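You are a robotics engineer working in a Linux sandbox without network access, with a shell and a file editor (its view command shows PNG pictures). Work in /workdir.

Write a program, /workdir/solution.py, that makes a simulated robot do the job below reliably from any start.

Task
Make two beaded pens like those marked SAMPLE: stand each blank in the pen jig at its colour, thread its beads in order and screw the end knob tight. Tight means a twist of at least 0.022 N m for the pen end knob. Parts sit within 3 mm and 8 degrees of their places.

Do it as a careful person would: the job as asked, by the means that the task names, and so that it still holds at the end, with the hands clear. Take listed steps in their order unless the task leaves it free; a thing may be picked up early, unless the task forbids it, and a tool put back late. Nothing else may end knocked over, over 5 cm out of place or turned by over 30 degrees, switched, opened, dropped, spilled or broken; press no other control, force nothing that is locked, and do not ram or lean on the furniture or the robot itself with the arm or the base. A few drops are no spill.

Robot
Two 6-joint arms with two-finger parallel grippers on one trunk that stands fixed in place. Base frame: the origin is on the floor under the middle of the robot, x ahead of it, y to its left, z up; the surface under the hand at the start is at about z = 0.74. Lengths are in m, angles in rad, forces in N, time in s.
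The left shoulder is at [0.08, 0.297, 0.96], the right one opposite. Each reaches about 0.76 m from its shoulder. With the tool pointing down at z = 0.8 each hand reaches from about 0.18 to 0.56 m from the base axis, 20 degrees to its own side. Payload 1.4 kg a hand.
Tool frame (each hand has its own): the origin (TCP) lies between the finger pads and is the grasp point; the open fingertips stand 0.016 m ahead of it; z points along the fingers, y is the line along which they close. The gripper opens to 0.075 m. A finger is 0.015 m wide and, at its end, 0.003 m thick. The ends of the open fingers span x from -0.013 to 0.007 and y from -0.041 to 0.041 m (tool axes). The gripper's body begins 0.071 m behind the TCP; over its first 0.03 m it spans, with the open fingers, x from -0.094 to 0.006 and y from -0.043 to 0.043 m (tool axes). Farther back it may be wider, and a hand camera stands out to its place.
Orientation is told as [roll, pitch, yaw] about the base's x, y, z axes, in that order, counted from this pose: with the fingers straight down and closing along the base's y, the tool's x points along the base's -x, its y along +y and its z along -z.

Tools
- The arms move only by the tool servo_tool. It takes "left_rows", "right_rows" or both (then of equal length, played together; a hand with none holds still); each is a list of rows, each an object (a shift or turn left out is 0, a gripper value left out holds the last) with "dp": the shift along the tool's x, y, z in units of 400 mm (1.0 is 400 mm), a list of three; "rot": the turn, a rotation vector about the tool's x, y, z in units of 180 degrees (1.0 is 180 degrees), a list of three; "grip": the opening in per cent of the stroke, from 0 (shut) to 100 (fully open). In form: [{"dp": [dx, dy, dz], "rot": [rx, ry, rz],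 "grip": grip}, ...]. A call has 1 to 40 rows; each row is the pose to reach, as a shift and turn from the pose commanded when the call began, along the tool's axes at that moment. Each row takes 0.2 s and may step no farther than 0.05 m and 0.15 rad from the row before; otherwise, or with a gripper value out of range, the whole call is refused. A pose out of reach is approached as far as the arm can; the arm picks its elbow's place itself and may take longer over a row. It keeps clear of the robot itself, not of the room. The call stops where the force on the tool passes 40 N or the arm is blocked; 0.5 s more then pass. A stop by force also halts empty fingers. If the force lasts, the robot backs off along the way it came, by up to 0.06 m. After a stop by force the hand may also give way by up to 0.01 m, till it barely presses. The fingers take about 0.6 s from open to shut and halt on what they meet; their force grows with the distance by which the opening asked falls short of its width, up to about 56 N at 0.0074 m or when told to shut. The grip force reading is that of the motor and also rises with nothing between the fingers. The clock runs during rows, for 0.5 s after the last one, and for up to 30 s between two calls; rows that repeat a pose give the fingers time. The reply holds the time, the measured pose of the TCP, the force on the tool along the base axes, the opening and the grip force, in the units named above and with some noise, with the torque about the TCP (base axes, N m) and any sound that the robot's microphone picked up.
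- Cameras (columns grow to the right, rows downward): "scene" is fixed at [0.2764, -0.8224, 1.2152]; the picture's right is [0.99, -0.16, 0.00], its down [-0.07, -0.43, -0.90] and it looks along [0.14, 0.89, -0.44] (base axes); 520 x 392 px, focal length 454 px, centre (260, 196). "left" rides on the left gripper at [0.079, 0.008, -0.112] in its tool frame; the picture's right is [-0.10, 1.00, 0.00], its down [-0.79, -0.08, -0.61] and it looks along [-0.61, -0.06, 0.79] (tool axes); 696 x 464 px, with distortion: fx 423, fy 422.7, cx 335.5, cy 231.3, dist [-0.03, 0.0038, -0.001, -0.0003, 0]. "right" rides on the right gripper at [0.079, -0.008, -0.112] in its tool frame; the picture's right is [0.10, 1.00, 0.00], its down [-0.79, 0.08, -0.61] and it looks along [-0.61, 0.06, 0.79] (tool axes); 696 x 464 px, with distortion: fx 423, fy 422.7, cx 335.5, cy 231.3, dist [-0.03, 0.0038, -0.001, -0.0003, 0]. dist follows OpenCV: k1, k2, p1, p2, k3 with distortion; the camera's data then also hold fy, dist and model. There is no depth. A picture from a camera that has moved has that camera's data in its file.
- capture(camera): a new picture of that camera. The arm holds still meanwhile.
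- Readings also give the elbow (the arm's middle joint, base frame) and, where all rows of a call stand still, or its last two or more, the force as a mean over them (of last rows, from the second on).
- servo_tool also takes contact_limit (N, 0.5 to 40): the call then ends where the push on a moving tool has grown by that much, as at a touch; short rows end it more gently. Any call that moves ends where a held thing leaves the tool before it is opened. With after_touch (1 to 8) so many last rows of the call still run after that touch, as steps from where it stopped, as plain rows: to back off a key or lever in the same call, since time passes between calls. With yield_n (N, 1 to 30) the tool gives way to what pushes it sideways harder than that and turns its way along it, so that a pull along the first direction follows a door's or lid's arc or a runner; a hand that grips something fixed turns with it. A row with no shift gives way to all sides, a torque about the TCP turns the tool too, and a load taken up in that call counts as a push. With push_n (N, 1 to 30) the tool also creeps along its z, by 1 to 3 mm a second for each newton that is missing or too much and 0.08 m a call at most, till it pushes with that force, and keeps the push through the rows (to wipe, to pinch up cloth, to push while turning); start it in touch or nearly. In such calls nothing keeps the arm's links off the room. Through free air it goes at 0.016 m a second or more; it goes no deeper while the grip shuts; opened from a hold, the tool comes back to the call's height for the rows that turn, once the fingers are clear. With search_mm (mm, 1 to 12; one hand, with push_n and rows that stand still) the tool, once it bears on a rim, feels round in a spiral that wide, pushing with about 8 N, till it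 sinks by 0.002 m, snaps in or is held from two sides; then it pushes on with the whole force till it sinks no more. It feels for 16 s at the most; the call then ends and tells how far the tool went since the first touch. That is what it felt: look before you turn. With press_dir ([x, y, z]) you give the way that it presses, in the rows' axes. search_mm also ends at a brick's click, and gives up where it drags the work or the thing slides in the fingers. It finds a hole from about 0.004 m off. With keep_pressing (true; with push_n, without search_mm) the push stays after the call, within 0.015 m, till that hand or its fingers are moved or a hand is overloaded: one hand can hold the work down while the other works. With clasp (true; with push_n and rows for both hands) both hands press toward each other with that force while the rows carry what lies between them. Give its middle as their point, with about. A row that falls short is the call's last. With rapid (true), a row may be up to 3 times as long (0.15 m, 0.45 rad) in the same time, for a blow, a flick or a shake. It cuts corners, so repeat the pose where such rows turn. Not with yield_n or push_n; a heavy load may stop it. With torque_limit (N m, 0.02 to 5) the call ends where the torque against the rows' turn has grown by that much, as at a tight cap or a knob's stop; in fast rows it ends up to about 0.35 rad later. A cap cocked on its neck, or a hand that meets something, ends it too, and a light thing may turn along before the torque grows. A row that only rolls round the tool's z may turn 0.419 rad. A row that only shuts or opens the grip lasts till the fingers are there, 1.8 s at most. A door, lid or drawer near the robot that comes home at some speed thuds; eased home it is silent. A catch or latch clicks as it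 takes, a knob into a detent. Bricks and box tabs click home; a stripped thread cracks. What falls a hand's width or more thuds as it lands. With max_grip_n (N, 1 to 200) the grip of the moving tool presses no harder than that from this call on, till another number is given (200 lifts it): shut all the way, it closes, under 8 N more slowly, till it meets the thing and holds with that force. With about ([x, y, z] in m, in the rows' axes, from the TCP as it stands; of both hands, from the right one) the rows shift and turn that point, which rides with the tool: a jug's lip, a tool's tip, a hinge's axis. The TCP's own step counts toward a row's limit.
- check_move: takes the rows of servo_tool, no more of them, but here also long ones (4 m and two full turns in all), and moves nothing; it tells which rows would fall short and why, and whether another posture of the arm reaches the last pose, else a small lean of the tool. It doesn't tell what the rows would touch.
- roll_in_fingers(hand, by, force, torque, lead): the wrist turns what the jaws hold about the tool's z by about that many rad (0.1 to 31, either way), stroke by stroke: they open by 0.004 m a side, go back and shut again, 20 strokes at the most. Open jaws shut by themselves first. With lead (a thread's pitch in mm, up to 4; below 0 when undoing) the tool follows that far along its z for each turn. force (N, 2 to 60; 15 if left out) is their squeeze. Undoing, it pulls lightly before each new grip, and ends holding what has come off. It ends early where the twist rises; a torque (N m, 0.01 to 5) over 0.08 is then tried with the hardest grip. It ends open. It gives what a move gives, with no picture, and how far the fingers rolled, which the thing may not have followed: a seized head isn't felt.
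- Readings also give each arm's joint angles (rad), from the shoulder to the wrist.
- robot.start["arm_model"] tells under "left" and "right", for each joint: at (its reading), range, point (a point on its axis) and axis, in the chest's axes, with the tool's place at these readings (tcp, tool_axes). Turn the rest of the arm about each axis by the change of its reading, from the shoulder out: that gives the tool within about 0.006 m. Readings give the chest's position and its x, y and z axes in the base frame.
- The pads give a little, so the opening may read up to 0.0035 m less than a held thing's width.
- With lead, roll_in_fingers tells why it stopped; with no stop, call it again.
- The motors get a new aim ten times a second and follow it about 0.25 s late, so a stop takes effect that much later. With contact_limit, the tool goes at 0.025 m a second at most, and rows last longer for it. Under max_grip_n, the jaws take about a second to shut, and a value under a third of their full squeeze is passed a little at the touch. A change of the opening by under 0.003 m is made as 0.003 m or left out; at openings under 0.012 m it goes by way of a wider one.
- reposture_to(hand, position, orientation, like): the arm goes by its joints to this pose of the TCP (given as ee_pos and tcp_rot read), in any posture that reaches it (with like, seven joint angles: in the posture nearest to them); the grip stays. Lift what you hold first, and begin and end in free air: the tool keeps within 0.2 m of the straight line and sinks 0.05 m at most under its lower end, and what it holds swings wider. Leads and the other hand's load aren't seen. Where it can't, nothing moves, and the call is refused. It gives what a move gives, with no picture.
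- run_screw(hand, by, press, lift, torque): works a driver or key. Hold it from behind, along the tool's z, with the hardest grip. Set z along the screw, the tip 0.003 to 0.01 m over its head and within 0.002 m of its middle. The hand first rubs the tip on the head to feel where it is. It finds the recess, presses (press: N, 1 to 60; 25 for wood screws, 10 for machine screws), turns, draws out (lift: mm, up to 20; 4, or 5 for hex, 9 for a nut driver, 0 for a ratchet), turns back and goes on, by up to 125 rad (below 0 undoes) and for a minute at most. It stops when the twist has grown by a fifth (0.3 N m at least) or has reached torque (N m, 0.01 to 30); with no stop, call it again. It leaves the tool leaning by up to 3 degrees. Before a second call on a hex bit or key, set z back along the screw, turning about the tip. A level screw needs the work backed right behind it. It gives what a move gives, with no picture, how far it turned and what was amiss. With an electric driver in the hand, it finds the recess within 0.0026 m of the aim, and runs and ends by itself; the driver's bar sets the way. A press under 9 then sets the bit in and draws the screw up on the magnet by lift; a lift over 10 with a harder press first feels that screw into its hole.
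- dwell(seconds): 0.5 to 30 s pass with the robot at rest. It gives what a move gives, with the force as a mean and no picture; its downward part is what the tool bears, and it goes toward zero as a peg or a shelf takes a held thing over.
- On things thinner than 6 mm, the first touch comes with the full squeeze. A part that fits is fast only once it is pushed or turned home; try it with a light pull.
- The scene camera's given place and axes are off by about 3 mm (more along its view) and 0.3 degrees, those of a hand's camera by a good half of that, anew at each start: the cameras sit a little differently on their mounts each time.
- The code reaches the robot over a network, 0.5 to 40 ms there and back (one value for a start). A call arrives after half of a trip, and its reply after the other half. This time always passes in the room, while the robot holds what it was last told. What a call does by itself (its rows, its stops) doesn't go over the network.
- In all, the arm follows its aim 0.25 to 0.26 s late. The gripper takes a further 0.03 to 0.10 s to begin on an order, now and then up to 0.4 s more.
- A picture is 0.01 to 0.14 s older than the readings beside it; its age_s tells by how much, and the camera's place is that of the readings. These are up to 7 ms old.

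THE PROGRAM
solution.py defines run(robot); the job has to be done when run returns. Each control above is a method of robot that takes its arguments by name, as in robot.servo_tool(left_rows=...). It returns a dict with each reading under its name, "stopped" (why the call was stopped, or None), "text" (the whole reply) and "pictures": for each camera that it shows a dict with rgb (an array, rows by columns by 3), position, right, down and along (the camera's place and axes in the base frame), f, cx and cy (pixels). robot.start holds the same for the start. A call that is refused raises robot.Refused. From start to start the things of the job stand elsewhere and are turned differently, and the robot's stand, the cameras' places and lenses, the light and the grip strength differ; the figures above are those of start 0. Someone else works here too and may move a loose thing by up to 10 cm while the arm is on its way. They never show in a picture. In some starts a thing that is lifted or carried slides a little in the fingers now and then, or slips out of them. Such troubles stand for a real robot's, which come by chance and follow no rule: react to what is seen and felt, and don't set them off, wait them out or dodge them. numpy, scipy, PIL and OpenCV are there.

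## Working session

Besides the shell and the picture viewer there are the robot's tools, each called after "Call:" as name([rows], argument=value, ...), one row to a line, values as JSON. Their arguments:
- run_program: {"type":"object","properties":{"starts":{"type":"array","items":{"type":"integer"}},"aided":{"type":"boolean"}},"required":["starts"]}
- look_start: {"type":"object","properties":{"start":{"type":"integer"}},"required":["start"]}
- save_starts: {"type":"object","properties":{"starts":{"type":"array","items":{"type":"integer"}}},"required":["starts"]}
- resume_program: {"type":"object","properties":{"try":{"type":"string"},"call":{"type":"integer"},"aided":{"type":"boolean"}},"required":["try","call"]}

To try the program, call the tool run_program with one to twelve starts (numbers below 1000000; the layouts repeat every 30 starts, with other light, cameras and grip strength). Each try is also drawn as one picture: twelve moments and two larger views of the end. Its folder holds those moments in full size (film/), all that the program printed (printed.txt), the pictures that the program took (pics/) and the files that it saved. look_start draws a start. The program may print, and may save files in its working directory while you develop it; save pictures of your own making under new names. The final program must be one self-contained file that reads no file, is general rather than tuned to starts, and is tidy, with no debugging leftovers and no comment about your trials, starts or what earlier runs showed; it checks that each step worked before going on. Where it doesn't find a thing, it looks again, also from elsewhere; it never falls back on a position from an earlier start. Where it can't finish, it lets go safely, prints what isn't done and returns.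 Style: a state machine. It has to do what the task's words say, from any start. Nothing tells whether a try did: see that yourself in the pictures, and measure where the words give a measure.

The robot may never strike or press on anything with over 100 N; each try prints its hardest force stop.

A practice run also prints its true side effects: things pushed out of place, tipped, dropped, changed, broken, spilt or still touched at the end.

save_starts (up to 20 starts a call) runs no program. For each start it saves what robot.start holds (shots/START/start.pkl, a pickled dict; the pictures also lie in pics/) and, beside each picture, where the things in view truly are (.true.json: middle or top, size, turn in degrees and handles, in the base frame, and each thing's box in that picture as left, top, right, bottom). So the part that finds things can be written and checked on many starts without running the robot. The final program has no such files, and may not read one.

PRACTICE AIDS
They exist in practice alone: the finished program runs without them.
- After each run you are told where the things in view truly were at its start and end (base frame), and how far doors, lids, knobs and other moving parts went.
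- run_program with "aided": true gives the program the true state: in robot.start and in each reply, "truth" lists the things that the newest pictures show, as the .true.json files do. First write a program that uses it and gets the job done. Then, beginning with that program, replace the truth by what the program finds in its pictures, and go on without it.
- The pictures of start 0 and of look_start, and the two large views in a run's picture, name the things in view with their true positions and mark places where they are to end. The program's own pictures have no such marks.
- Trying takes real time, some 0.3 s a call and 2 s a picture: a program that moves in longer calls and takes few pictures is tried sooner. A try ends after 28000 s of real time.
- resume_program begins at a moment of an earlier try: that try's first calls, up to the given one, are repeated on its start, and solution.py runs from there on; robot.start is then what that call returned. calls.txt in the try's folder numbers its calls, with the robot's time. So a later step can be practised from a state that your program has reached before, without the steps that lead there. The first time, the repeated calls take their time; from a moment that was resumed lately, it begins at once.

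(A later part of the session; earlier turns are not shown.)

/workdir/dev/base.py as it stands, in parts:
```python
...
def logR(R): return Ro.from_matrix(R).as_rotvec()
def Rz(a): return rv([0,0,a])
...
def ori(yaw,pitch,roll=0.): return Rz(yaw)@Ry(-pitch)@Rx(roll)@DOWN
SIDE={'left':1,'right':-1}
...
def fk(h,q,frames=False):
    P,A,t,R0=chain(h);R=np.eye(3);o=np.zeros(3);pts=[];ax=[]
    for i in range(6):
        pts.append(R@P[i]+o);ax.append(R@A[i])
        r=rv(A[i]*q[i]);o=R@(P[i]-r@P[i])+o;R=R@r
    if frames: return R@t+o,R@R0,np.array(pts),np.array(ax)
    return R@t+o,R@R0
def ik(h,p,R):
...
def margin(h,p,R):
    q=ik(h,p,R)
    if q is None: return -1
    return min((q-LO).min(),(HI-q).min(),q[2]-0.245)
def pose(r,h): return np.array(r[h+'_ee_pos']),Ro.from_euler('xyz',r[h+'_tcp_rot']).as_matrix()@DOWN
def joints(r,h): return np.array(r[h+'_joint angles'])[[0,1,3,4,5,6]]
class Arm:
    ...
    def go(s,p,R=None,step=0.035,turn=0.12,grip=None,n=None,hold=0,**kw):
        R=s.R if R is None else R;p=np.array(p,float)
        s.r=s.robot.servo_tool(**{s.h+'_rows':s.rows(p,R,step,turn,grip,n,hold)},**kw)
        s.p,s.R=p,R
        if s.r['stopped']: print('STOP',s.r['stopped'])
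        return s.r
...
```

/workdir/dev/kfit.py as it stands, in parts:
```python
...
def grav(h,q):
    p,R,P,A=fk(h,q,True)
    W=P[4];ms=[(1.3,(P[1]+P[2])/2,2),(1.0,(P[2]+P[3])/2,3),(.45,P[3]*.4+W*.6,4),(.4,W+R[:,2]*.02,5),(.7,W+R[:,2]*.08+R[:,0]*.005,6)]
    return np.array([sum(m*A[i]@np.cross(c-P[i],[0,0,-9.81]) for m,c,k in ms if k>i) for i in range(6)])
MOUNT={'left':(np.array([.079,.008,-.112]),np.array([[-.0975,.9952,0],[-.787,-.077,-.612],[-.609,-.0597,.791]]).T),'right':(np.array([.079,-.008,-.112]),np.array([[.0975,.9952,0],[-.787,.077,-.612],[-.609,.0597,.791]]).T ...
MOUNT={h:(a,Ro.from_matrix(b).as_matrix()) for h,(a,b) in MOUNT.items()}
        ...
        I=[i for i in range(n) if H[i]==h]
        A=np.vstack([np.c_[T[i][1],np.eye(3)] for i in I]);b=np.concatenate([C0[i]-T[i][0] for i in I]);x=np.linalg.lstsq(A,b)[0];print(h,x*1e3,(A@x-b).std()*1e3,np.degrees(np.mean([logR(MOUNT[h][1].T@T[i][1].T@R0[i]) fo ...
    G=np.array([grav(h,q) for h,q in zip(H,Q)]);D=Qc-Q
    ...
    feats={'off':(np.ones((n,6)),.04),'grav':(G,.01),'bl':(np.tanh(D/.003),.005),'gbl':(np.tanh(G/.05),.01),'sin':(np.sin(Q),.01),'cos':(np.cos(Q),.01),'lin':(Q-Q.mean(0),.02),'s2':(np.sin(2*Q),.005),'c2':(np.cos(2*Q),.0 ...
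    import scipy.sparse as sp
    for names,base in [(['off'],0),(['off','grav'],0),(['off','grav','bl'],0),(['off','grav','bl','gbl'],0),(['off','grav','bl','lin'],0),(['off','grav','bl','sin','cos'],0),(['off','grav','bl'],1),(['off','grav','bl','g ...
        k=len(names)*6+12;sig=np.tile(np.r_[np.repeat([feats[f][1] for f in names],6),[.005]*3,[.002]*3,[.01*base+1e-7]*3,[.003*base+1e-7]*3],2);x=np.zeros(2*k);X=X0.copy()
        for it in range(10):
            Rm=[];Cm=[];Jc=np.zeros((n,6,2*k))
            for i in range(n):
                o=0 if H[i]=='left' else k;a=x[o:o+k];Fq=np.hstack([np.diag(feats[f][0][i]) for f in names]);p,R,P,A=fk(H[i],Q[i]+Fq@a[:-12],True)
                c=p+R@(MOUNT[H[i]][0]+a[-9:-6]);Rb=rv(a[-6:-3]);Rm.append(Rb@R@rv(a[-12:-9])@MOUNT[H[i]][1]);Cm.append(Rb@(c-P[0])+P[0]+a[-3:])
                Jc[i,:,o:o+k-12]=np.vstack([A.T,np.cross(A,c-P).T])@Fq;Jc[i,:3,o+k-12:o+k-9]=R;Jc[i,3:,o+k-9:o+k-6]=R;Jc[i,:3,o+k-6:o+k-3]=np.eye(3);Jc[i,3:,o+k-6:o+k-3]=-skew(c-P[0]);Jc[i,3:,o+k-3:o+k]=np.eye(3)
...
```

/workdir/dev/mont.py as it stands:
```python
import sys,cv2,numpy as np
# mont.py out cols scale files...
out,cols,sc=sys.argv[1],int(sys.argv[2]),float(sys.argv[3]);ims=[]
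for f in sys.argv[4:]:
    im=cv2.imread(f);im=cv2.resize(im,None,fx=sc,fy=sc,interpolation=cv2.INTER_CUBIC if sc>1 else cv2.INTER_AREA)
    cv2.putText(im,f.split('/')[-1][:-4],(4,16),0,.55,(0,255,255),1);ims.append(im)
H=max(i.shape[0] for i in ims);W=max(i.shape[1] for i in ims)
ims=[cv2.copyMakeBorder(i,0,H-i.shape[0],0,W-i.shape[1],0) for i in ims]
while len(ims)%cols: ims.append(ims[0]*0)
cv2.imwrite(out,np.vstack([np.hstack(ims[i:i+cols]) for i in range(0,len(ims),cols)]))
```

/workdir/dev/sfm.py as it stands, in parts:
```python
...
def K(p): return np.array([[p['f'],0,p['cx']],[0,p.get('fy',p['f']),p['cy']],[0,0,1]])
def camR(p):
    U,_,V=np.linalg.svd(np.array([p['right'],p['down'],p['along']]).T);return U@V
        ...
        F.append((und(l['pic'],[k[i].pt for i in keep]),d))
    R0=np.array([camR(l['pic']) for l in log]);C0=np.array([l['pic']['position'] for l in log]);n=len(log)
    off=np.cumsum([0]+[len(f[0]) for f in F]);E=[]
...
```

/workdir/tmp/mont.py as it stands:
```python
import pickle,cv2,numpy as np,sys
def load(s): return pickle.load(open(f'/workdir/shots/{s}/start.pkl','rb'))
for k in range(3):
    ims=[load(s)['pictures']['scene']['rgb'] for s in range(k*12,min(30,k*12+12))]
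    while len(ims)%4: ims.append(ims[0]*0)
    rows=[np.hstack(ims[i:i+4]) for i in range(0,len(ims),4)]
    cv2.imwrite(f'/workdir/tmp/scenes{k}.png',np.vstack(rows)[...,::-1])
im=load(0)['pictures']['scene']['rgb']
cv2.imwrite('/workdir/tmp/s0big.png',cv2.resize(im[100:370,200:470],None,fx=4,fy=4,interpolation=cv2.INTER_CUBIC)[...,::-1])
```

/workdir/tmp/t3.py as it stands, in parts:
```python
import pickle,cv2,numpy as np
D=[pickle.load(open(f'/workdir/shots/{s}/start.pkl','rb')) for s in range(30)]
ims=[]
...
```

```bash
cd /workdir; cat >> dev/base.py <<'E'
def jpath(a,qs,**kw):
    rows=[]
    for q in qs:
        p,R=fk(a.h,q);rows.append({'dp':list(a.R.T@(p-a.p)/.4),'rot':list(logR(a.R.T@R)/np.pi)})
    a.r=a.robot.servo_tool(**{a.h+'_rows':rows},**kw);a.p,a.R=p,R
    if a.r['stopped']: print('STOP',a.r['stopped'])
    return a.r
E
cat > solution.py <<'E'
import sys,time,os,pickle
sys.path.insert(0,'/workdir/dev')
from base import *
np.set_printoptions(precision=2,suppress=True,linewidth=200)
def run(robot):
    a=Arm(robot,'right');h='right';log=[];rng=np.random.default_rng(0)
    Arm(robot,'left').go([.25,.42,1.0],ori(0,0))
    p=np.array([.47,-.06,.93]);R=ori(np.radians(30),np.radians(30))
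    a.go(p,R);d=np.radians
    one=np.array([1,-1,-1,-1,1,1.])
    S={'back2':lambda q:[q+d(2)*one,q+d(2)*one,q],
       'back2slow':lambda q:[q+d(k)*one for k in (2,2,1.6,1.2,.8,.4,0)],
       'back1':lambda q:[q+d(1.2)*one,q+d(1.2)*one,q],
       'dither':lambda q:[q+d(k)*one for k in (1.5,-1.3,1.1,-.9,.75,-.6,.45,-.3,.15,0)],
       'up':lambda q:[ik(h,fk(h,q)[0]+[0,0,z],R) for z in (.02,.02,.01,0)]}
    for name,f in S.items():
        for k in range(14):
            t=p+np.r_[rng.uniform(-.002,.002,2),0];q=ik(h,t,R);r=jpath(a,f(q))
            e1=pose(r,h)[0]-t;j1=joints(r,h)
            q2=q+[0,d(1.2),0,0,0,0];r=jpath(a,[q+(q2-q)*x for x in (.33,.66,1)]);e2=pose(r,h)[0]-fk(h,q2)[0]
            log.append((name,e1,e2,j1-q,joints(r,h)-q2))
    pickle.dump(log,open('log.pkl','wb'))
    for name in S:
        L=[l for l in log if l[0]==name];E=np.array([l[1] for l in L])@Rz(d(30))*1e3;E2=np.array([l[2] for l in L])@Rz(d(30))*1e3
        print(name,'mean',E.mean(0),'sd',E.std(0),'| descent change mean',(E2-E).mean(0),'sd',(E2-E).std(0))
        J=np.degrees([l[3] for l in L]);J2=np.degrees([l[4] for l in L]);print('   joints',J.mean(0),J.std(0),(J2-J).mean(0),(J2-J).std(0))
E
```

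```text
(no output)
```

Call:
run_program(starts=[0,1])

```text
start 0: the program crashed; ended at 109 s after 87 calls; force stops 0; side effects: none; picture: runs/007_start0/film.png
truly, at the start (base frame, m): pink pen blank middle [0.628, 0.148, 0.827], turned -69.0 degrees; cream ball bead middle [0.507, -0.273, 0.756], turned -90.0 degrees; gold spacer bead middle [0.331, -0.286, 0.744], turned -99.0 degrees; red book bead middle [0.427, 0.199, 0.759], turned -85.0 degrees; gold spacer bead middle [0.435, -0.091, 0.744], turned 151.0 degrees; pink ball bead middle [0.433, 0.034, 0.748], turned 176.0 degrees; teal pen blank middle [0.606, 0.204, 0.827], turned -69.0 degrees; purple cube bead middle [0.431, 0.153, 0.755], turned -85.0 degrees; yellow daisy bead middle [0.397, -0.357, 0.745], turned 22.0 degrees; white barrel bead middle [0.39, -0.192, 0.75], turned 99.0 degrees; gold spacer bead middle [0.447, -0.168, 0.752], turned 131.0 degrees; green ball bead middle [0.623, 0.038, 0.748], turned 132.0 degrees; pen end knob middle [0.423, 0.244, 0.756], turned -85.0 degrees; pen end knob middle [0.383, 0.149, 0.756], turned -85.0 degrees; blue ball bead middle [0.375, 0.24, 0.756], turned -85.0 degrees; bead board middle [0.405, 0.174, 0.746], turned -85.0 degrees
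truly, at the end (base frame, m): pink pen blank middle [0.628, 0.148, 0.827], turned -69.0 degrees; cream ball bead middle [0.507, -0.273, 0.756], turned -90.0 degrees; gold spacer bead middle [0.331, -0.286, 0.744], turned -99.0 degrees; red book bead middle [0.427, 0.199, 0.759], turned -85.0 degrees; gold spacer bead middle [0.435, -0.091, 0.744], turned 151.0 degrees; pink ball bead middle [0.433, 0.034, 0.748], turned 176.0 degrees; teal pen blank middle [0.606, 0.204, 0.827], turned -69.0 degrees; purple cube bead middle [0.431, 0.153, 0.755], turned -85.0 degrees; yellow daisy bead middle [0.397, -0.357, 0.745], turned 22.0 degrees; white barrel bead middle [0.39, -0.192, 0.75], turned 99.0 degrees; gold spacer bead middle [0.447, -0.168, 0.752], turned 131.0 degrees; green ball bead middle [0.623, 0.038, 0.748], turned 132.0 degrees; pen end knob middle [0.423, 0.244, 0.756], turned -85.0 degrees; pen end knob middle [0.383, 0.149, 0.756], turned -85.0 degrees; bead board middle [0.483, -0.25, 0.746], turned -90.0 degrees; orange cube bead middle [0.459, -0.273, 0.755], turned -90.0 degrees
Traceback (most recent call last):
  File "solution.py", line 18, in run
    t=p+np.r_[rng.uniform(-.002,.002,2),0];q=ik(h,t,R);r=jpath(a,f(q))
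                                                         ~~~~~^^^^^^^^
  File "/workdir/dev/base.py", line 64, in jpath
    a.r=a.robot.servo_tool(**{a.h+'_rows':rows},**kw);a.p,a.R=p,R
        ~~~~~~~~~~~~~~~~~~^^^^^^^^^^^^^^^^^^^^^^^^^^^
Refused: row 2 steps farther than a row can; nothing moved

start 1: the program crashed; ended at 110 s after 87 calls; force stops 0; side effects: none; picture: runs/007_start1/film.png
truly, at the start (base frame, m): pink pen blank middle [0.64, 0.003, 0.827], turned -89.0 degrees; cream ball bead middle [0.47, -0.26, 0.749], turned 15.0 degrees; gold spacer bead middle [0.368, -0.295, 0.752], turned -36.0 degrees; red book bead middle [0.543, 0.109, 0.751], turned 36.0 degrees; gold spacer bead middle [0.604, -0.115, 0.744], turned 174.0 degrees; pink ball bead middle [0.434, -0.049, 0.748], turned -141.0 degrees; teal pen blank middle [0.639, 0.063, 0.827], turned -89.0 degrees; purple cube bead middle [0.446, 0.069, 0.755], turned 180.0 degrees; yellow daisy bead middle [0.534, -0.414, 0.745], turned -87.0 degrees; white barrel bead middle [0.551, -0.202, 0.75], turned -9.0 degrees; gold spacer bead middle [0.355, -0.149, 0.752], turned 22.0 degrees; green ball bead middle [0.508, 0.036, 0.748], turned -17.0 degrees; pen end knob middle [0.546, 0.071, 0.748], turned -146.0 degrees; pen end knob middle [0.389, 0.086, 0.756], turned -82.0 degrees; orange cube bead middle [0.362, -0.232, 0.755], turned -93.0 degrees; bead board middle [0.387, -0.21, 0.746], turned -93.0 degrees
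truly, at the end (base frame, m): pink pen blank middle [0.64, 0.003, 0.827], turned -89.0 degrees; cream ball bead middle [0.47, -0.26, 0.749], turned 15.0 degrees; gold spacer bead middle [0.368, -0.295, 0.752], turned -36.0 degrees; red book bead middle [0.543, 0.109, 0.751], turned 36.0 degrees; gold spacer bead middle [0.604, -0.115, 0.744], turned 174.0 degrees; pink ball bead middle [0.434, -0.049, 0.748], turned -141.0 degrees; teal pen blank middle [0.639, 0.063, 0.827], turned -89.0 degrees; purple cube bead middle [0.446, 0.069, 0.755], turned 180.0 degrees; yellow daisy bead middle [0.534, -0.414, 0.745], turned -87.0 degrees; white barrel bead middle [0.551, -0.202, 0.75], turned -9.0 degrees; gold spacer bead middle [0.355, -0.149, 0.752], turned 22.0 degrees; green ball bead middle [0.508, 0.036, 0.748], turned -17.0 degrees; pen end knob middle [0.546, 0.071, 0.748], turned -146.0 degrees; pen end knob middle [0.389, 0.086, 0.756], turned -82.0 degrees; bead board middle [0.387, -0.21, 0.746], turned -93.0 degrees; bead board middle [0.41, 0.112, 0.746], turned -82.0 degrees
Traceback (most recent call last):
  File "solution.py", line 18, in run
    t=p+np.r_[rng.uniform(-.002,.002,2),0];q=ik(h,t,R);r=jpath(a,f(q))
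                                                         ~~~~~^^^^^^^^
  File "/workdir/dev/base.py", line 64, in jpath
    a.r=a.robot.servo_tool(**{a.h+'_rows':rows},**kw);a.p,a.R=p,R
        ~~~~~~~~~~~~~~~~~~^^^^^^^^^^^^^^^^^^^^^^^^^^^
Refused: row 2 steps farther than a row can; nothing moved
```

```bash
cd /workdir; sed -i "s/(1.5,-1.3,1.1,-.9,.75,-.6,.45,-.3,.15,0)/(1.1,-1.,.9,-.8,.7,-.6,.45,-.3,.15,0)/" solution.py
```

```text
(no output)
```

Call:
run_program(starts=[0])

```text
start 0: the program ran to its end; ended at 195 s after 142 calls; force stops 0; side effects: none; picture: runs/008_start0/film.png
truly, at the start (base frame, m): pink pen blank middle [0.628, 0.148, 0.827], turned -69.0 degrees; cream ball bead middle [0.507, -0.273, 0.756], turned -90.0 degrees; gold spacer bead middle [0.331, -0.286, 0.744], turned -99.0 degrees; red book bead middle [0.427, 0.199, 0.759], turned -85.0 degrees; gold spacer bead middle [0.435, -0.091, 0.744], turned 151.0 degrees; pink ball bead middle [0.433, 0.034, 0.748], turned 176.0 degrees; teal pen blank middle [0.606, 0.204, 0.827], turned -69.0 degrees; purple cube bead middle [0.431, 0.153, 0.755], turned -85.0 degrees; yellow daisy bead middle [0.397, -0.357, 0.745], turned 22.0 degrees; white barrel bead middle [0.39, -0.192, 0.75], turned 99.0 degrees; gold spacer bead middle [0.447, -0.168, 0.752], turned 131.0 degrees; green ball bead middle [0.623, 0.038, 0.748], turned 132.0 degrees; pen end knob middle [0.423, 0.244, 0.756], turned -85.0 degrees; pen end knob middle [0.383, 0.149, 0.756], turned -85.0 degrees; blue ball bead middle [0.375, 0.24, 0.756], turned -85.0 degrees; bead board middle [0.405, 0.174, 0.746], turned -85.0 degrees
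truly, at the end (base frame, m): pink pen blank middle [0.628, 0.148, 0.827], turned -69.0 degrees; cream ball bead middle [0.507, -0.273, 0.756], turned -90.0 degrees; gold spacer bead middle [0.331, -0.286, 0.744], turned -99.0 degrees; red book bead middle [0.427, 0.199, 0.759], turned -85.0 degrees; gold spacer bead middle [0.435, -0.091, 0.744], turned 151.0 degrees; pink ball bead middle [0.433, 0.034, 0.748], turned 176.0 degrees; teal pen blank middle [0.606, 0.204, 0.827], turned -69.0 degrees; purple cube bead middle [0.431, 0.153, 0.755], turned -85.0 degrees; yellow daisy bead middle [0.397, -0.357, 0.745], turned 22.0 degrees; white barrel bead middle [0.39, -0.192, 0.75], turned 99.0 degrees; gold spacer bead middle [0.447, -0.168, 0.752], turned 131.0 degrees; green ball bead middle [0.623, 0.038, 0.748], turned 132.0 degrees; pen end knob middle [0.423, 0.244, 0.756], turned -85.0 degrees; pen end knob middle [0.383, 0.149, 0.756], turned -85.0 degrees; bead board middle [0.483, -0.25, 0.746], turned -90.0 degrees; orange cube bead middle [0.459, -0.273, 0.755], turned -90.0 degrees
back2 mean [1.53 0.16 3.9 ] sd [1.15 1.67 1.19] | descent change mean [-1.46  0.15 -1.59] sd [0.8  0.86 1.08]
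   joints [ 0.01 -0.35 -0.17 -0.12  0.04  0.09] [0.24 0.24 0.52 0.37 0.19 0.19] [ 0.02  0.02  0.23  0.09 -0.06 -0.03] [0.14 0.13 0.34 0.23 0.14 0.12]
back2slow mean [0.42 0.7  2.36] sd [0.74 0.69 1.13] | descent change mean [-0.62 -0.16 -0.06] sd [0.89 0.73 1.4 ]
   joints [ 0.08 -0.31  0.03 -0.12  0.07  0.13] [0.11 0.2  0.25 0.21 0.13 0.13] [-0.04 -0.1   0.19  0.   -0.09 -0.02] [0.12 0.21 0.25 0.22 0.16 0.1 ]
back1 mean [1.54 1.47 3.67] sd [0.84 0.89 0.86] | descent change mean [-1.12 -0.68 -1.55] sd [0.6  0.93 0.82]
   joints [ 0.16 -0.42 -0.02 -0.32 -0.01  0.22] [0.11 0.21 0.35 0.22 0.12 0.11] [-0.07  0.13  0.07  0.23  0.01 -0.12] [0.14 0.22 0.33 0.3  0.16 0.13]
dither mean [ 0.18  0.2  -0.99] sd [0.5  0.9  0.95] | descent change mean [ 0.06 -0.24  2.62] sd [0.55 0.65 0.96]
   joints [ 0.03  0.06  0.14 -0.22  0.    0.08] [0.11 0.14 0.22 0.17 0.1  0.1 ] [-0.06 -0.3  -0.05  0.13  0.02 -0.05] [0.1  0.24 0.32 0.29 0.1  0.07]
up mean [-0.04 -0.11  0.56] sd [0.56 0.62 1.45] | descent change mean [-0.21  0.27  0.57] sd [0.6  0.42 1.43]
   joints [-0.02 -0.06 -0.06  0.07 -0.02 -0.03] [0.09 0.16 0.18 0.2  0.04 0.1 ] [ 0.06 -0.24  0.29 -0.25  0.03  0.01] [0.07 0.19 0.26 0.27 0.05 0.06]
```

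```bash
cd /workdir; cat > solution.py <<'E'
import sys,time,os,pickle
sys.path.insert(0,'/workdir/dev')
from base import *
np.set_printoptions(precision=2,suppress=True,linewidth=200)
def run(robot):
    A={h:Arm(robot,h) for h in SIDE};log=[];d=np.radians
    def snap(h,tag=''):
        c=robot.capture(camera=h)['pictures'][h]
        r=robot.dwell(seconds=.5)
        log.append(dict(h=h,r={k:v for k,v in r.items() if k not in('pictures','text')},pic=c,tag=tag))
    A['left'].go([.3,.35,1.02],ori(0,0));A['right'].go([.3,-.3,1.02],ori(0,0))
    def view(p,yaw,pitch):
        R=ori(d(yaw),d(pitch));print(margin('left',np.array(p),R));A['left'].go(p,R);snap('left')
    A['right'].go([.40,-.06,1.0],ori(d(0),0))
    view([.42,.10,1.08],-90,55)
    view([.42,.06,1.04],-90,55)
    A['right'].go([.40,-.06,1.0],ori(d(0),0),grip=0,hold=4)
    snap('left');snap('right')
    view([.42,.14,1.08],-90,55)
    A['right'].go([.40,-.08,1.0],ori(d(85),0),grip=20)
    snap('left');snap('right')
    view([.40,.1,1.06],-90,55)
    A['right'].go([.40,-.08,1.0],ori(d(85),0),grip=100,hold=4)
    snap('left')
    view([.40,.17,1.08],-90,55)
    A['right'].go([.40,-.06,1.0],ori(d(-70),0),grip=20)
    snap('left')
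    A['right'].go([.40,-.1,1.05],ori(d(60),d(75)),grip=20)
    snap('left')
    pickle.dump(log,open('log.pkl','wb'))
E
```

```text
(no output)
```

Call:
run_program(starts=[0])

```text
start 0: the program ran to its end; ended at 42 s after 37 calls; force stops 0; side effects: none; picture: runs/009_start0/film.png
truly, at the start (base frame, m): pink pen blank middle [0.628, 0.148, 0.827], turned -69.0 degrees; cream ball bead middle [0.507, -0.273, 0.756], turned -90.0 degrees; gold spacer bead middle [0.331, -0.286, 0.744], turned -99.0 degrees; red book bead middle [0.427, 0.199, 0.759], turned -85.0 degrees; gold spacer bead middle [0.435, -0.091, 0.744], turned 151.0 degrees; pink ball bead middle [0.433, 0.034, 0.748], turned 176.0 degrees; teal pen blank middle [0.606, 0.204, 0.827], turned -69.0 degrees; purple cube bead middle [0.431, 0.153, 0.755], turned -85.0 degrees; yellow daisy bead middle [0.397, -0.357, 0.745], turned 22.0 degrees; white barrel bead middle [0.39, -0.192, 0.75], turned 99.0 degrees; gold spacer bead middle [0.447, -0.168, 0.752], turned 131.0 degrees; green ball bead middle [0.623, 0.038, 0.748], turned 132.0 degrees; pen end knob middle [0.423, 0.244, 0.756], turned -85.0 degrees; pen end knob middle [0.383, 0.149, 0.756], turned -85.0 degrees; blue ball bead middle [0.375, 0.24, 0.756], turned -85.0 degrees; bead board middle [0.405, 0.174, 0.746], turned -85.0 degrees
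truly, at the end (base frame, m): pink pen blank middle [0.628, 0.148, 0.827], turned -69.0 degrees; cream ball bead middle [0.507, -0.273, 0.756], turned -90.0 degrees; gold spacer bead middle [0.331, -0.286, 0.744], turned -99.0 degrees; red book bead middle [0.427, 0.199, 0.759], turned -85.0 degrees; gold spacer bead middle [0.435, -0.091, 0.744], turned 151.0 degrees; pink ball bead middle [0.433, 0.034, 0.748], turned 176.0 degrees; teal pen blank middle [0.606, 0.204, 0.827], turned -69.0 degrees; purple cube bead middle [0.431, 0.153, 0.755], turned -85.0 degrees; yellow daisy bead middle [0.397, -0.357, 0.745], turned 22.0 degrees; white barrel bead middle [0.39, -0.192, 0.75], turned 99.0 degrees; gold spacer bead middle [0.447, -0.168, 0.752], turned 131.0 degrees; green ball bead middle [0.623, 0.038, 0.748], turned 132.0 degrees; pen end knob middle [0.383, 0.149, 0.756], turned -85.0 degrees; orange cube bead middle [0.459, -0.273, 0.755], turned -90.0 degrees; blue ball bead middle [0.375, 0.24, 0.756], turned -85.0 degrees; bead board middle [0.405, 0.174, 0.746], turned -85.0 degrees
0.24823962620736006
0.5496734923052793
0.09198749930988193
0.37930685233573525
-0.0021959092529553192
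```

```bash
cd /workdir; python3 dev/mont.py tmp/a.png 3 1 $(ls runs/009_start0/pics/*left.png | tail -9)
```

```text
(no output)
```

View /workdir/tmp/a.png

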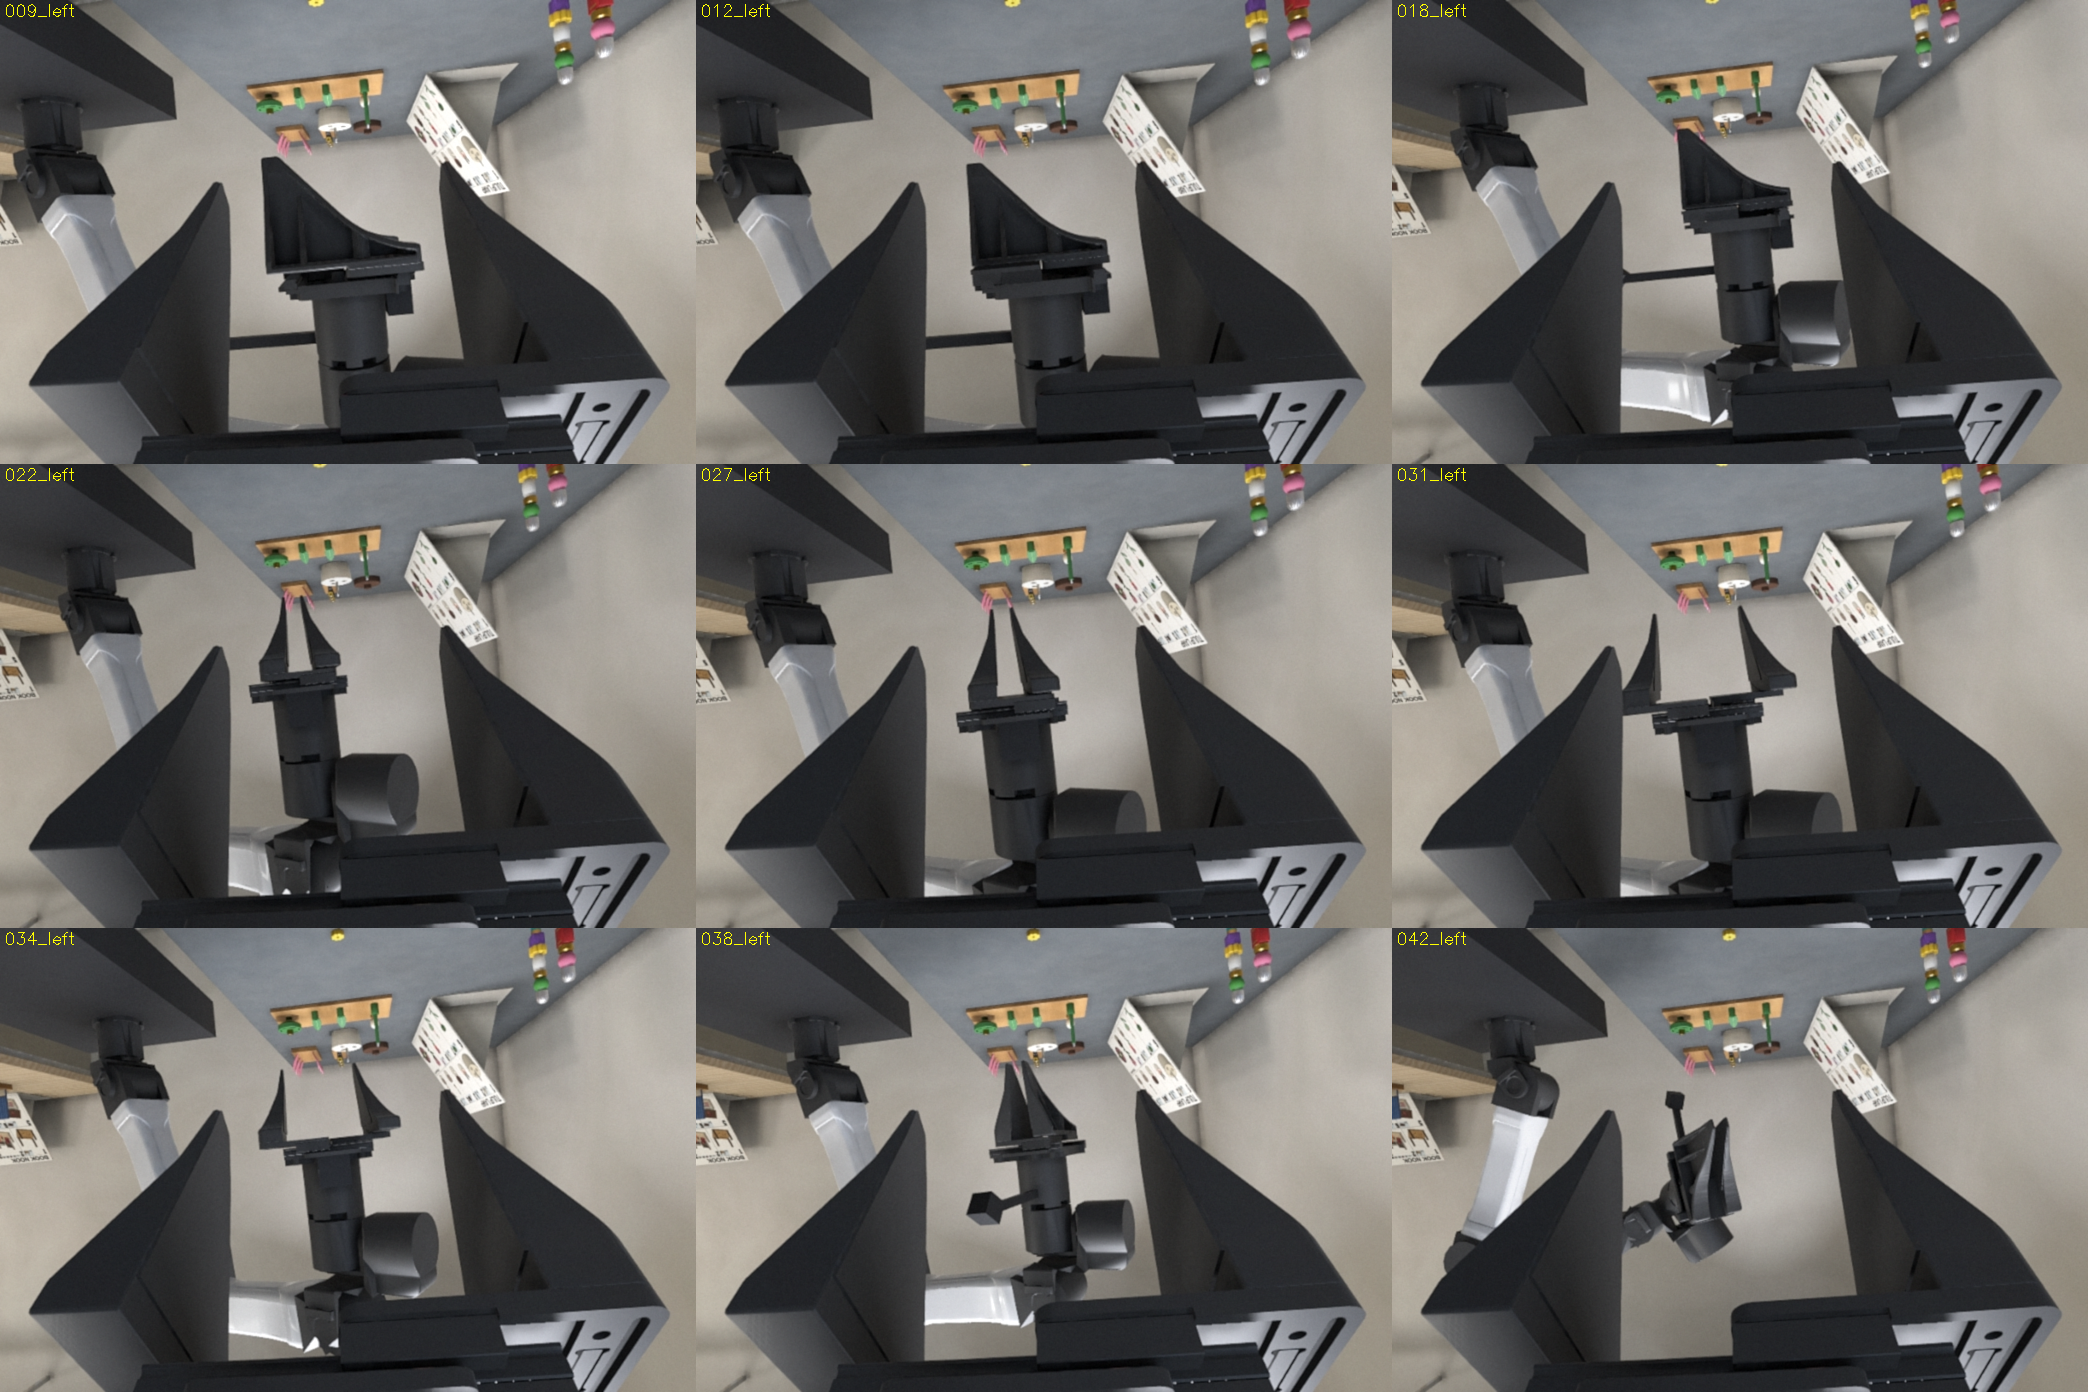

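```bash
cd /workdir; cat > tmp/t6.py <<'E'
import sys,pickle,cv2,numpy as np
sys.path.insert(0,'/workdir/dev')
from sfm import *
from kfit import MOUNT,grav
log=pickle.load(open('runs/009_start0/log.pkl','rb'))
off={'left':np.radians([-0.15,0.32,0.7,0.89,0.91,-1.96]),'right':np.radians([-0.06,0.63,-0.3,0.21,-1.11,2.87])}
fl={'left':np.radians([0,0.06,-0.1,0.42,0.91,0]),'right':np.radians([0,0.03,0.07,0.5,0.93,0])}
def tp(r,h):
    q=ik(h,*pose(r,h));return fk(h,q+off[h]+fl[h]*grav(h,q))
L=[l for l in log if l['h']=='left'];out=[]
for i,plane,val,rng,res in [(2,'xz',0.0,(-.12,.11,-.22,.03),.0004),(3,'xz',0.0,(-.12,.11,-.22,.03),.0004),(6,'yz',-.02,(-.1,.1,-.22,.03),.0004)]:
    l=L[i];p,R=tp(l['r'],'left');C=p+R@MOUNT['left'][0];Rc=R@MOUNT['left'][1];p2,R2=tp(l['r'],'right')
    a=np.arange(rng[0],rng[1],res);b=np.arange(rng[2],rng[3],res);A,B=np.meshgrid(a,b);V=np.full(A.shape,val)
    P=(np.dstack([A,V,B]) if plane=='xz' else np.dstack([V,A,B]))@R2.T+p2
    uv=cv2.projectPoints(((P-C)@Rc).reshape(-1,3),np.zeros(3),np.zeros(3),K(l['pic']),l['pic']['dist'])[0].reshape(A.shape+(2,)).astype('f4')
    im=cv2.remap(l['pic']['rgb'],uv,None,cv2.INTER_CUBIC);im=(255*(im/255.)**.6).astype('u1')
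    for v in np.arange(-.22,.12,.01):
        c=(255,0,0) if abs(v)<1e-6 else (0,200,0) if round(v*100)%5==0 else (0,0,255)
        for w in np.arange(-.22,.12,.01): cv2.circle(im,(round((v-rng[0])/res),round((w-rng[2])/res)),1,(255,0,0) if abs(w)<1e-6 else (0,200,0) if round(w*100)%5==0 else c,-1)
    out.append(im)
cv2.imwrite('tmp/a.png',np.hstack(out)[...,::-1])
E
python3 tmp/t6.py
python3 - <<'E'
import re
s=open('/workdir/dev/kfit.py').read()
s=s.replace("    import scipy.sparse as sp\n","""    import scipy.sparse as sp
    M=np.zeros((n,6));kk=0
    for i in range(1,n):
        if log[i]['tag']:
            dd=np.eye(3)[kk%6//2]*.01*(1 if kk%2==0 else -1);kk+=1;pv=ik(H[i],log[i]['cmd'][0]+dd,log[i]['cmd'][1]);M[i]=np.clip(np.clip(M[i-1]+(pv-Qc[i])/.003,-1,1)+(Qc[i]-pv)/.003,-1,1)
        else: M[i]=np.clip(M[i-1]+(Qc[i]-Qc[i-1])/.003,-1,1)
    feats['dir']=(M,.005);feats['err']=(D,1.)
""")
s=re.sub(r"for names,base in \[.*\]:","for names,base in [(['off','grav','dir','gbl'],0),(['off','grav','bl','dir','gbl','err'],0)]:",s)
s=s.replace("[.005]*3,[.002]*3","[.003]*3,[.0012]*3").replace(";print(h,x*1e3",";0 and print(h,x*1e3")
open('/workdir/tmp/kfit2.py','w').write(s)
E
python3 tmp/kfit2.py runs/005_start0 runs/005_start1 runs/005_start8
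```

```text
runs/005_start0 ['off', 'grav', 'dir', 'gbl'] 0 median px 0.86 p90 1.83
    off [-0.01  0.45  0.1   1.17  0.94 -2.02] grav [ 0.    0.06 -0.08  0.52  0.41 -0.01] dir [-0.11 -0.03  0.01 -0.01 -0.04 -0.04] gbl [ 0.    0.03  0.01 -0.02  0.09 -0.14] cam [-0.25 -0.01 -0.03] [-2.92  0.66  0.28]
    off [-0.18  0.73 -0.66  0.31 -1.11  2.94] grav [ 0.    0.03  0.12  0.26  0.52 -0.  ] dir [-0.11 -0.04 -0.01 -0.01 -0.06 -0.03] gbl [ 0.    0.05 -0.04  0.12  0.06 -0.1 ] cam [-0.01 -0.09  0.11] [-1.64 -2.03  3.02]
runs/005_start0 ['off', 'grav', 'bl', 'dir', 'gbl', 'err'] 0 median px 0.8 p90 1.67
    off [-0.09  0.56  0.31  1.05  0.89 -2.06] grav [ 0.    0.06 -0.1   0.48  0.86  0.  ] bl [-0.29 -0.03 -0.01  0.04 -0.1  -0.13] dir [-0.08  0.01  0.02 -0.01 -0.05 -0.04] gbl [ 0.    0.04  0.02 -0.01  0.05  0.01] err [56.51 -4.13 -4.24 -5.34 28.36 23.96] cam [-0.2  -0.06 -0.02] [-2.27  0.65  0.1 ]
    off [-0.14  0.9  -0.56  0.27 -1.12  2.94] grav [0.   0.02 0.11 0.19 0.6  0.  ] bl [-0.19  0.02  0.01  0.03  0.31 -0.08] dir [-0.07 -0.03  0.01  0.02 -0.04  0.  ] gbl [ 0.    0.06 -0.04  0.13  0.06  0.05] err [ 30.84  -4.04  -5.51 -14.23 -72.68   6.12] cam [-0.01 -0.12  0.11] [-1.22 -2.14  3.1 ]
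runs/005_start1 ['off', 'grav', 'dir', 'gbl'] 0 median px 0.92 p90 2.55
    off [-1.45  1.23 -0.45  3.65  1.3  -5.56] grav [ 0.    0.02 -0.21  0.95  0.68 -0.  ] dir [-0.11 -0.04  0.04 -0.   -0.08 -0.07] gbl [ 0.    0.08 -0.03  0.04  0.08 -0.02] cam [-0.03  0.22  0.03] [-2.25 -0.17  1.97]
    off [ 1.45  0.13 -0.28 -2.47 -0.78  1.98] grav [ 0.    0.03  0.07  0.35  0.29 -0.01] dir [-0.13 -0.03 -0.03 -0.03 -0.05 -0.04] gbl [ 0.    0.01 -0.02  0.1   0.09 -0.16] cam [-0.04 -0.17  0.01] [ 2.08 -0.09 -1.35]
runs/005_start1 ['off', 'grav', 'bl', 'dir', 'gbl', 'err'] 0 median px 0.88 p90 2.45
    off [-1.43  1.27 -0.19  3.54  1.32 -5.55] grav [ 0.    0.02 -0.24  0.91  0.68  0.01] bl [ 0.03 -0.01 -0.01 -0.02 -0.09  0.05] dir [-0.09 -0.03  0.03 -0.   -0.05 -0.06] gbl [ 0.    0.08 -0.01  0.06  0.08  0.1 ] err [-22.72  -1.16   2.09   4.24   2.55  -9.62] cam [0.01 0.25 0.03] [-2.22 -0.11  1.72]
    off [ 1.42  0.23 -0.17 -2.36 -0.78  1.96] grav [ 0.    0.03  0.01  0.54  0.32 -0.  ] bl [-0.06 -0.03  0.03  0.1  -0.16 -0.07] dir [-0.11  0.01 -0.02 -0.03 -0.03 -0.06] gbl [ 0.    0.01 -0.01  0.04  0.08 -0.06] err [  4.42  -3.25  -3.8  -10.73  29.75  23.56] cam [-0.06 -0.18  0.01] [ 3.   -0.15 -0.92]
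runs/005_start8 ['off', 'grav', 'dir', 'gbl'] 0 median px 0.8 p90 1.68
    off [ 3.05  0.    0.01 -3.23  0.36  1.72] grav [ 0.    0.06 -0.08  0.59  0.49 -0.01] dir [-0.13 -0.03  0.01 -0.01 -0.03 -0.03] gbl [ 0.    0.    0.   -0.01  0.16 -0.23] cam [ 0.03 -0.11  0.02] [-0.78 -0.81 -0.87]
    off [-2.41  1.06 -0.14  2.92  1.43 -1.73] grav [ 0.    0.01  0.03  0.34  0.84 -0.01] dir [-0.1  -0.05 -0.    0.02 -0.03 -0.03] gbl [ 0.    0.07 -0.01  0.22  0.14 -0.2 ] cam [-0.08 -0.16  0.  ] [ 0.07 -0.25 -1.68]
runs/005_start8 ['off', 'grav', 'bl', 'dir', 'gbl', 'err'] 0 median px 0.76 p90 1.65
    off [ 3.07 -0.05  0.13 -3.22  0.35  1.74] grav [ 0.    0.07 -0.09  0.6   0.45 -0.01] bl [-0.07 -0.01 -0.01 -0.04 -0.02  0.02] dir [-0.1  -0.01  0.01 -0.01 -0.03 -0.04] gbl [ 0.   -0.    0.01 -0.02  0.15 -0.19] err [ 2.98 -3.04 -1.08  6.12  2.    3.88] cam [ 0.01 -0.11  0.03] [-0.77 -0.98 -1.1 ]
    off [-2.41  1.03 -0.    2.85  1.44 -1.75] grav [ 0.    0.01  0.02  0.29  0.79 -0.01] bl [-0.03 -0.02  0.03  0.03 -0.12 -0.13] dir [-0.08 -0.04 -0.01  0.02 -0.03 -0.03] gbl [ 0.    0.06 -0.    0.22  0.13 -0.13] err [-1.78  1.84 -0.3   0.69 20.65 28.25] cam [-0.08 -0.13  0.  ] [ 0.06 -0.3  -2.22]
```

View /workdir/tmp/a.png

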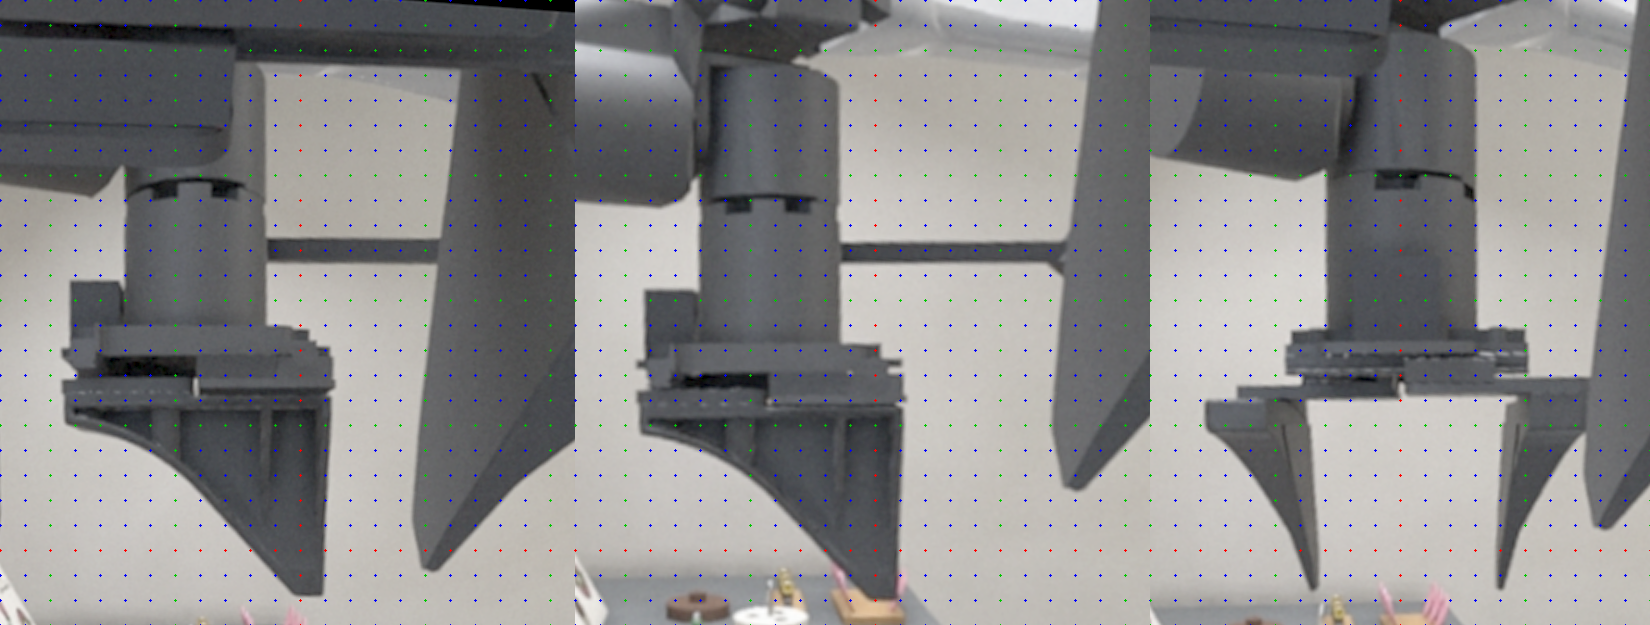

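```bash
cd /workdir; cat > tmp/t7.py <<'E'
import sys,pickle,cv2,numpy as np
sys.path.insert(0,'/workdir/dev')
from sfm import *
from kfit import MOUNT
D=[pickle.load(open(f'/workdir/shots/{s}/start.pkl','rb')) for s in range(30)]
out=[]
for h in SIDE:
    Rm=Ro.from_matrix([pose(d,h)[1].T@camR(d['pictures'][h]) for d in D]).mean().as_matrix();print(h,repr(np.round(Rm.T,5).tolist()),Ro.from_matrix(Rm).as_rotvec().tolist())
    tm=np.array([pose(d,h)[1].T@(d['pictures'][h]['position']-pose(d,h)[0]) for d in D]);print(tm.mean(0)*1e3,tm.std(0)*1e3)
    log=[l for l in pickle.load(open('runs/005_start0/log.pkl','rb')) if l['h']==h and not l['tag']]
    M=np.mean([l['pic']['rgb'].mean(2) for l in log],0).astype('f4');p=log[0]['pic']
    row=[]
    for x0 in (150,400):
        ref=M[140:290,x0:x0+130];sh=[]
        g=lambda a:np.hypot(cv2.Sobel(cv2.GaussianBlur(a,(0,0),1),-1,1,0),cv2.Sobel(cv2.GaussianBlur(a,(0,0),1),-1,0,1))
        for d in D:
            I=g(d['pictures'][h]['rgb'].mean(2).astype('f4'));I=np.minimum(I,40);r=cv2.matchTemplate(I[125:305,x0-15:x0+145],g(ref),cv2.TM_CCOEFF);sh.append(np.array(cv2.minMaxLoc(r)[3])-15)
        sh=np.array(sh);m=sh.mean(0);print(' shift mean',m,'sd',sh.std(0))
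        A=np.array([[5,0,5*(m[0]-x0)+2],[0,5,5*(m[1]-140)+2]]);im=cv2.cvtColor(np.clip(cv2.warpAffine(M,A,(650,750),flags=cv2.INTER_CUBIC)*1.6,0,255).astype('u1'),8)
        s=-1 if x0<300 else 1
        for P,c in [([(-.05,0,-.035),(-.004,0,.016),(.006,0,.016),(.007,0,-.06)],(0,255,0)),([(.006,.003,.016),(.007,.009,-.005),(.007,.016,-.025),(.007,.035,-.048)],(0,0,255))]:
            P=np.array(P);P[:,1]=s*(.0375+P[:,1]);uv=cv2.projectPoints((P-np.array([.079,.0078*SIDE[h],-.1124]))@Rm,np.zeros(3),np.zeros(3),K(p),p['dist'])[0].reshape(-1,2)
            cv2.polylines(im,[np.int32((uv-[x0,140])*5+2)],False,c,1)
        row.append(im)
    out.append(np.hstack(row))
cv2.imwrite('tmp/a.png',cv2.resize(np.hstack(out),None,fx=.75,fy=.75,interpolation=cv2.INTER_AREA))
E
python3 tmp/t7.py
```

```text
left [[-0.09768, 0.99522, 0.00026], [-0.78713, -0.07709, -0.61195], [-0.609, -0.05998, 0.7909]] [-0.4960422164750061, -0.5475320869184443, 1.6017496012102994]
[  78.85    7.92 -113.04] [1.11 1.05 0.23]
 shift mean [5.77 1.6 ] sd [3.94 3.03]
 shift mean [2.8  1.93] sd [3.21 3.46]
right [[0.09717, 0.99527, 3e-05], [-0.78697, 0.07685, -0.61218], [-0.60929, 0.05947, 0.79072]] [-0.5335154976732462, -0.48399946811660516, 1.4156993005837253]
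[  78.93   -7.74 -112.04] [0.36 0.38 0.14]
 shift mean [-5.07 -5.27] sd [3.29 4.12]
 shift mean [-8.8 -3.5] sd [3.73 3.87]
```

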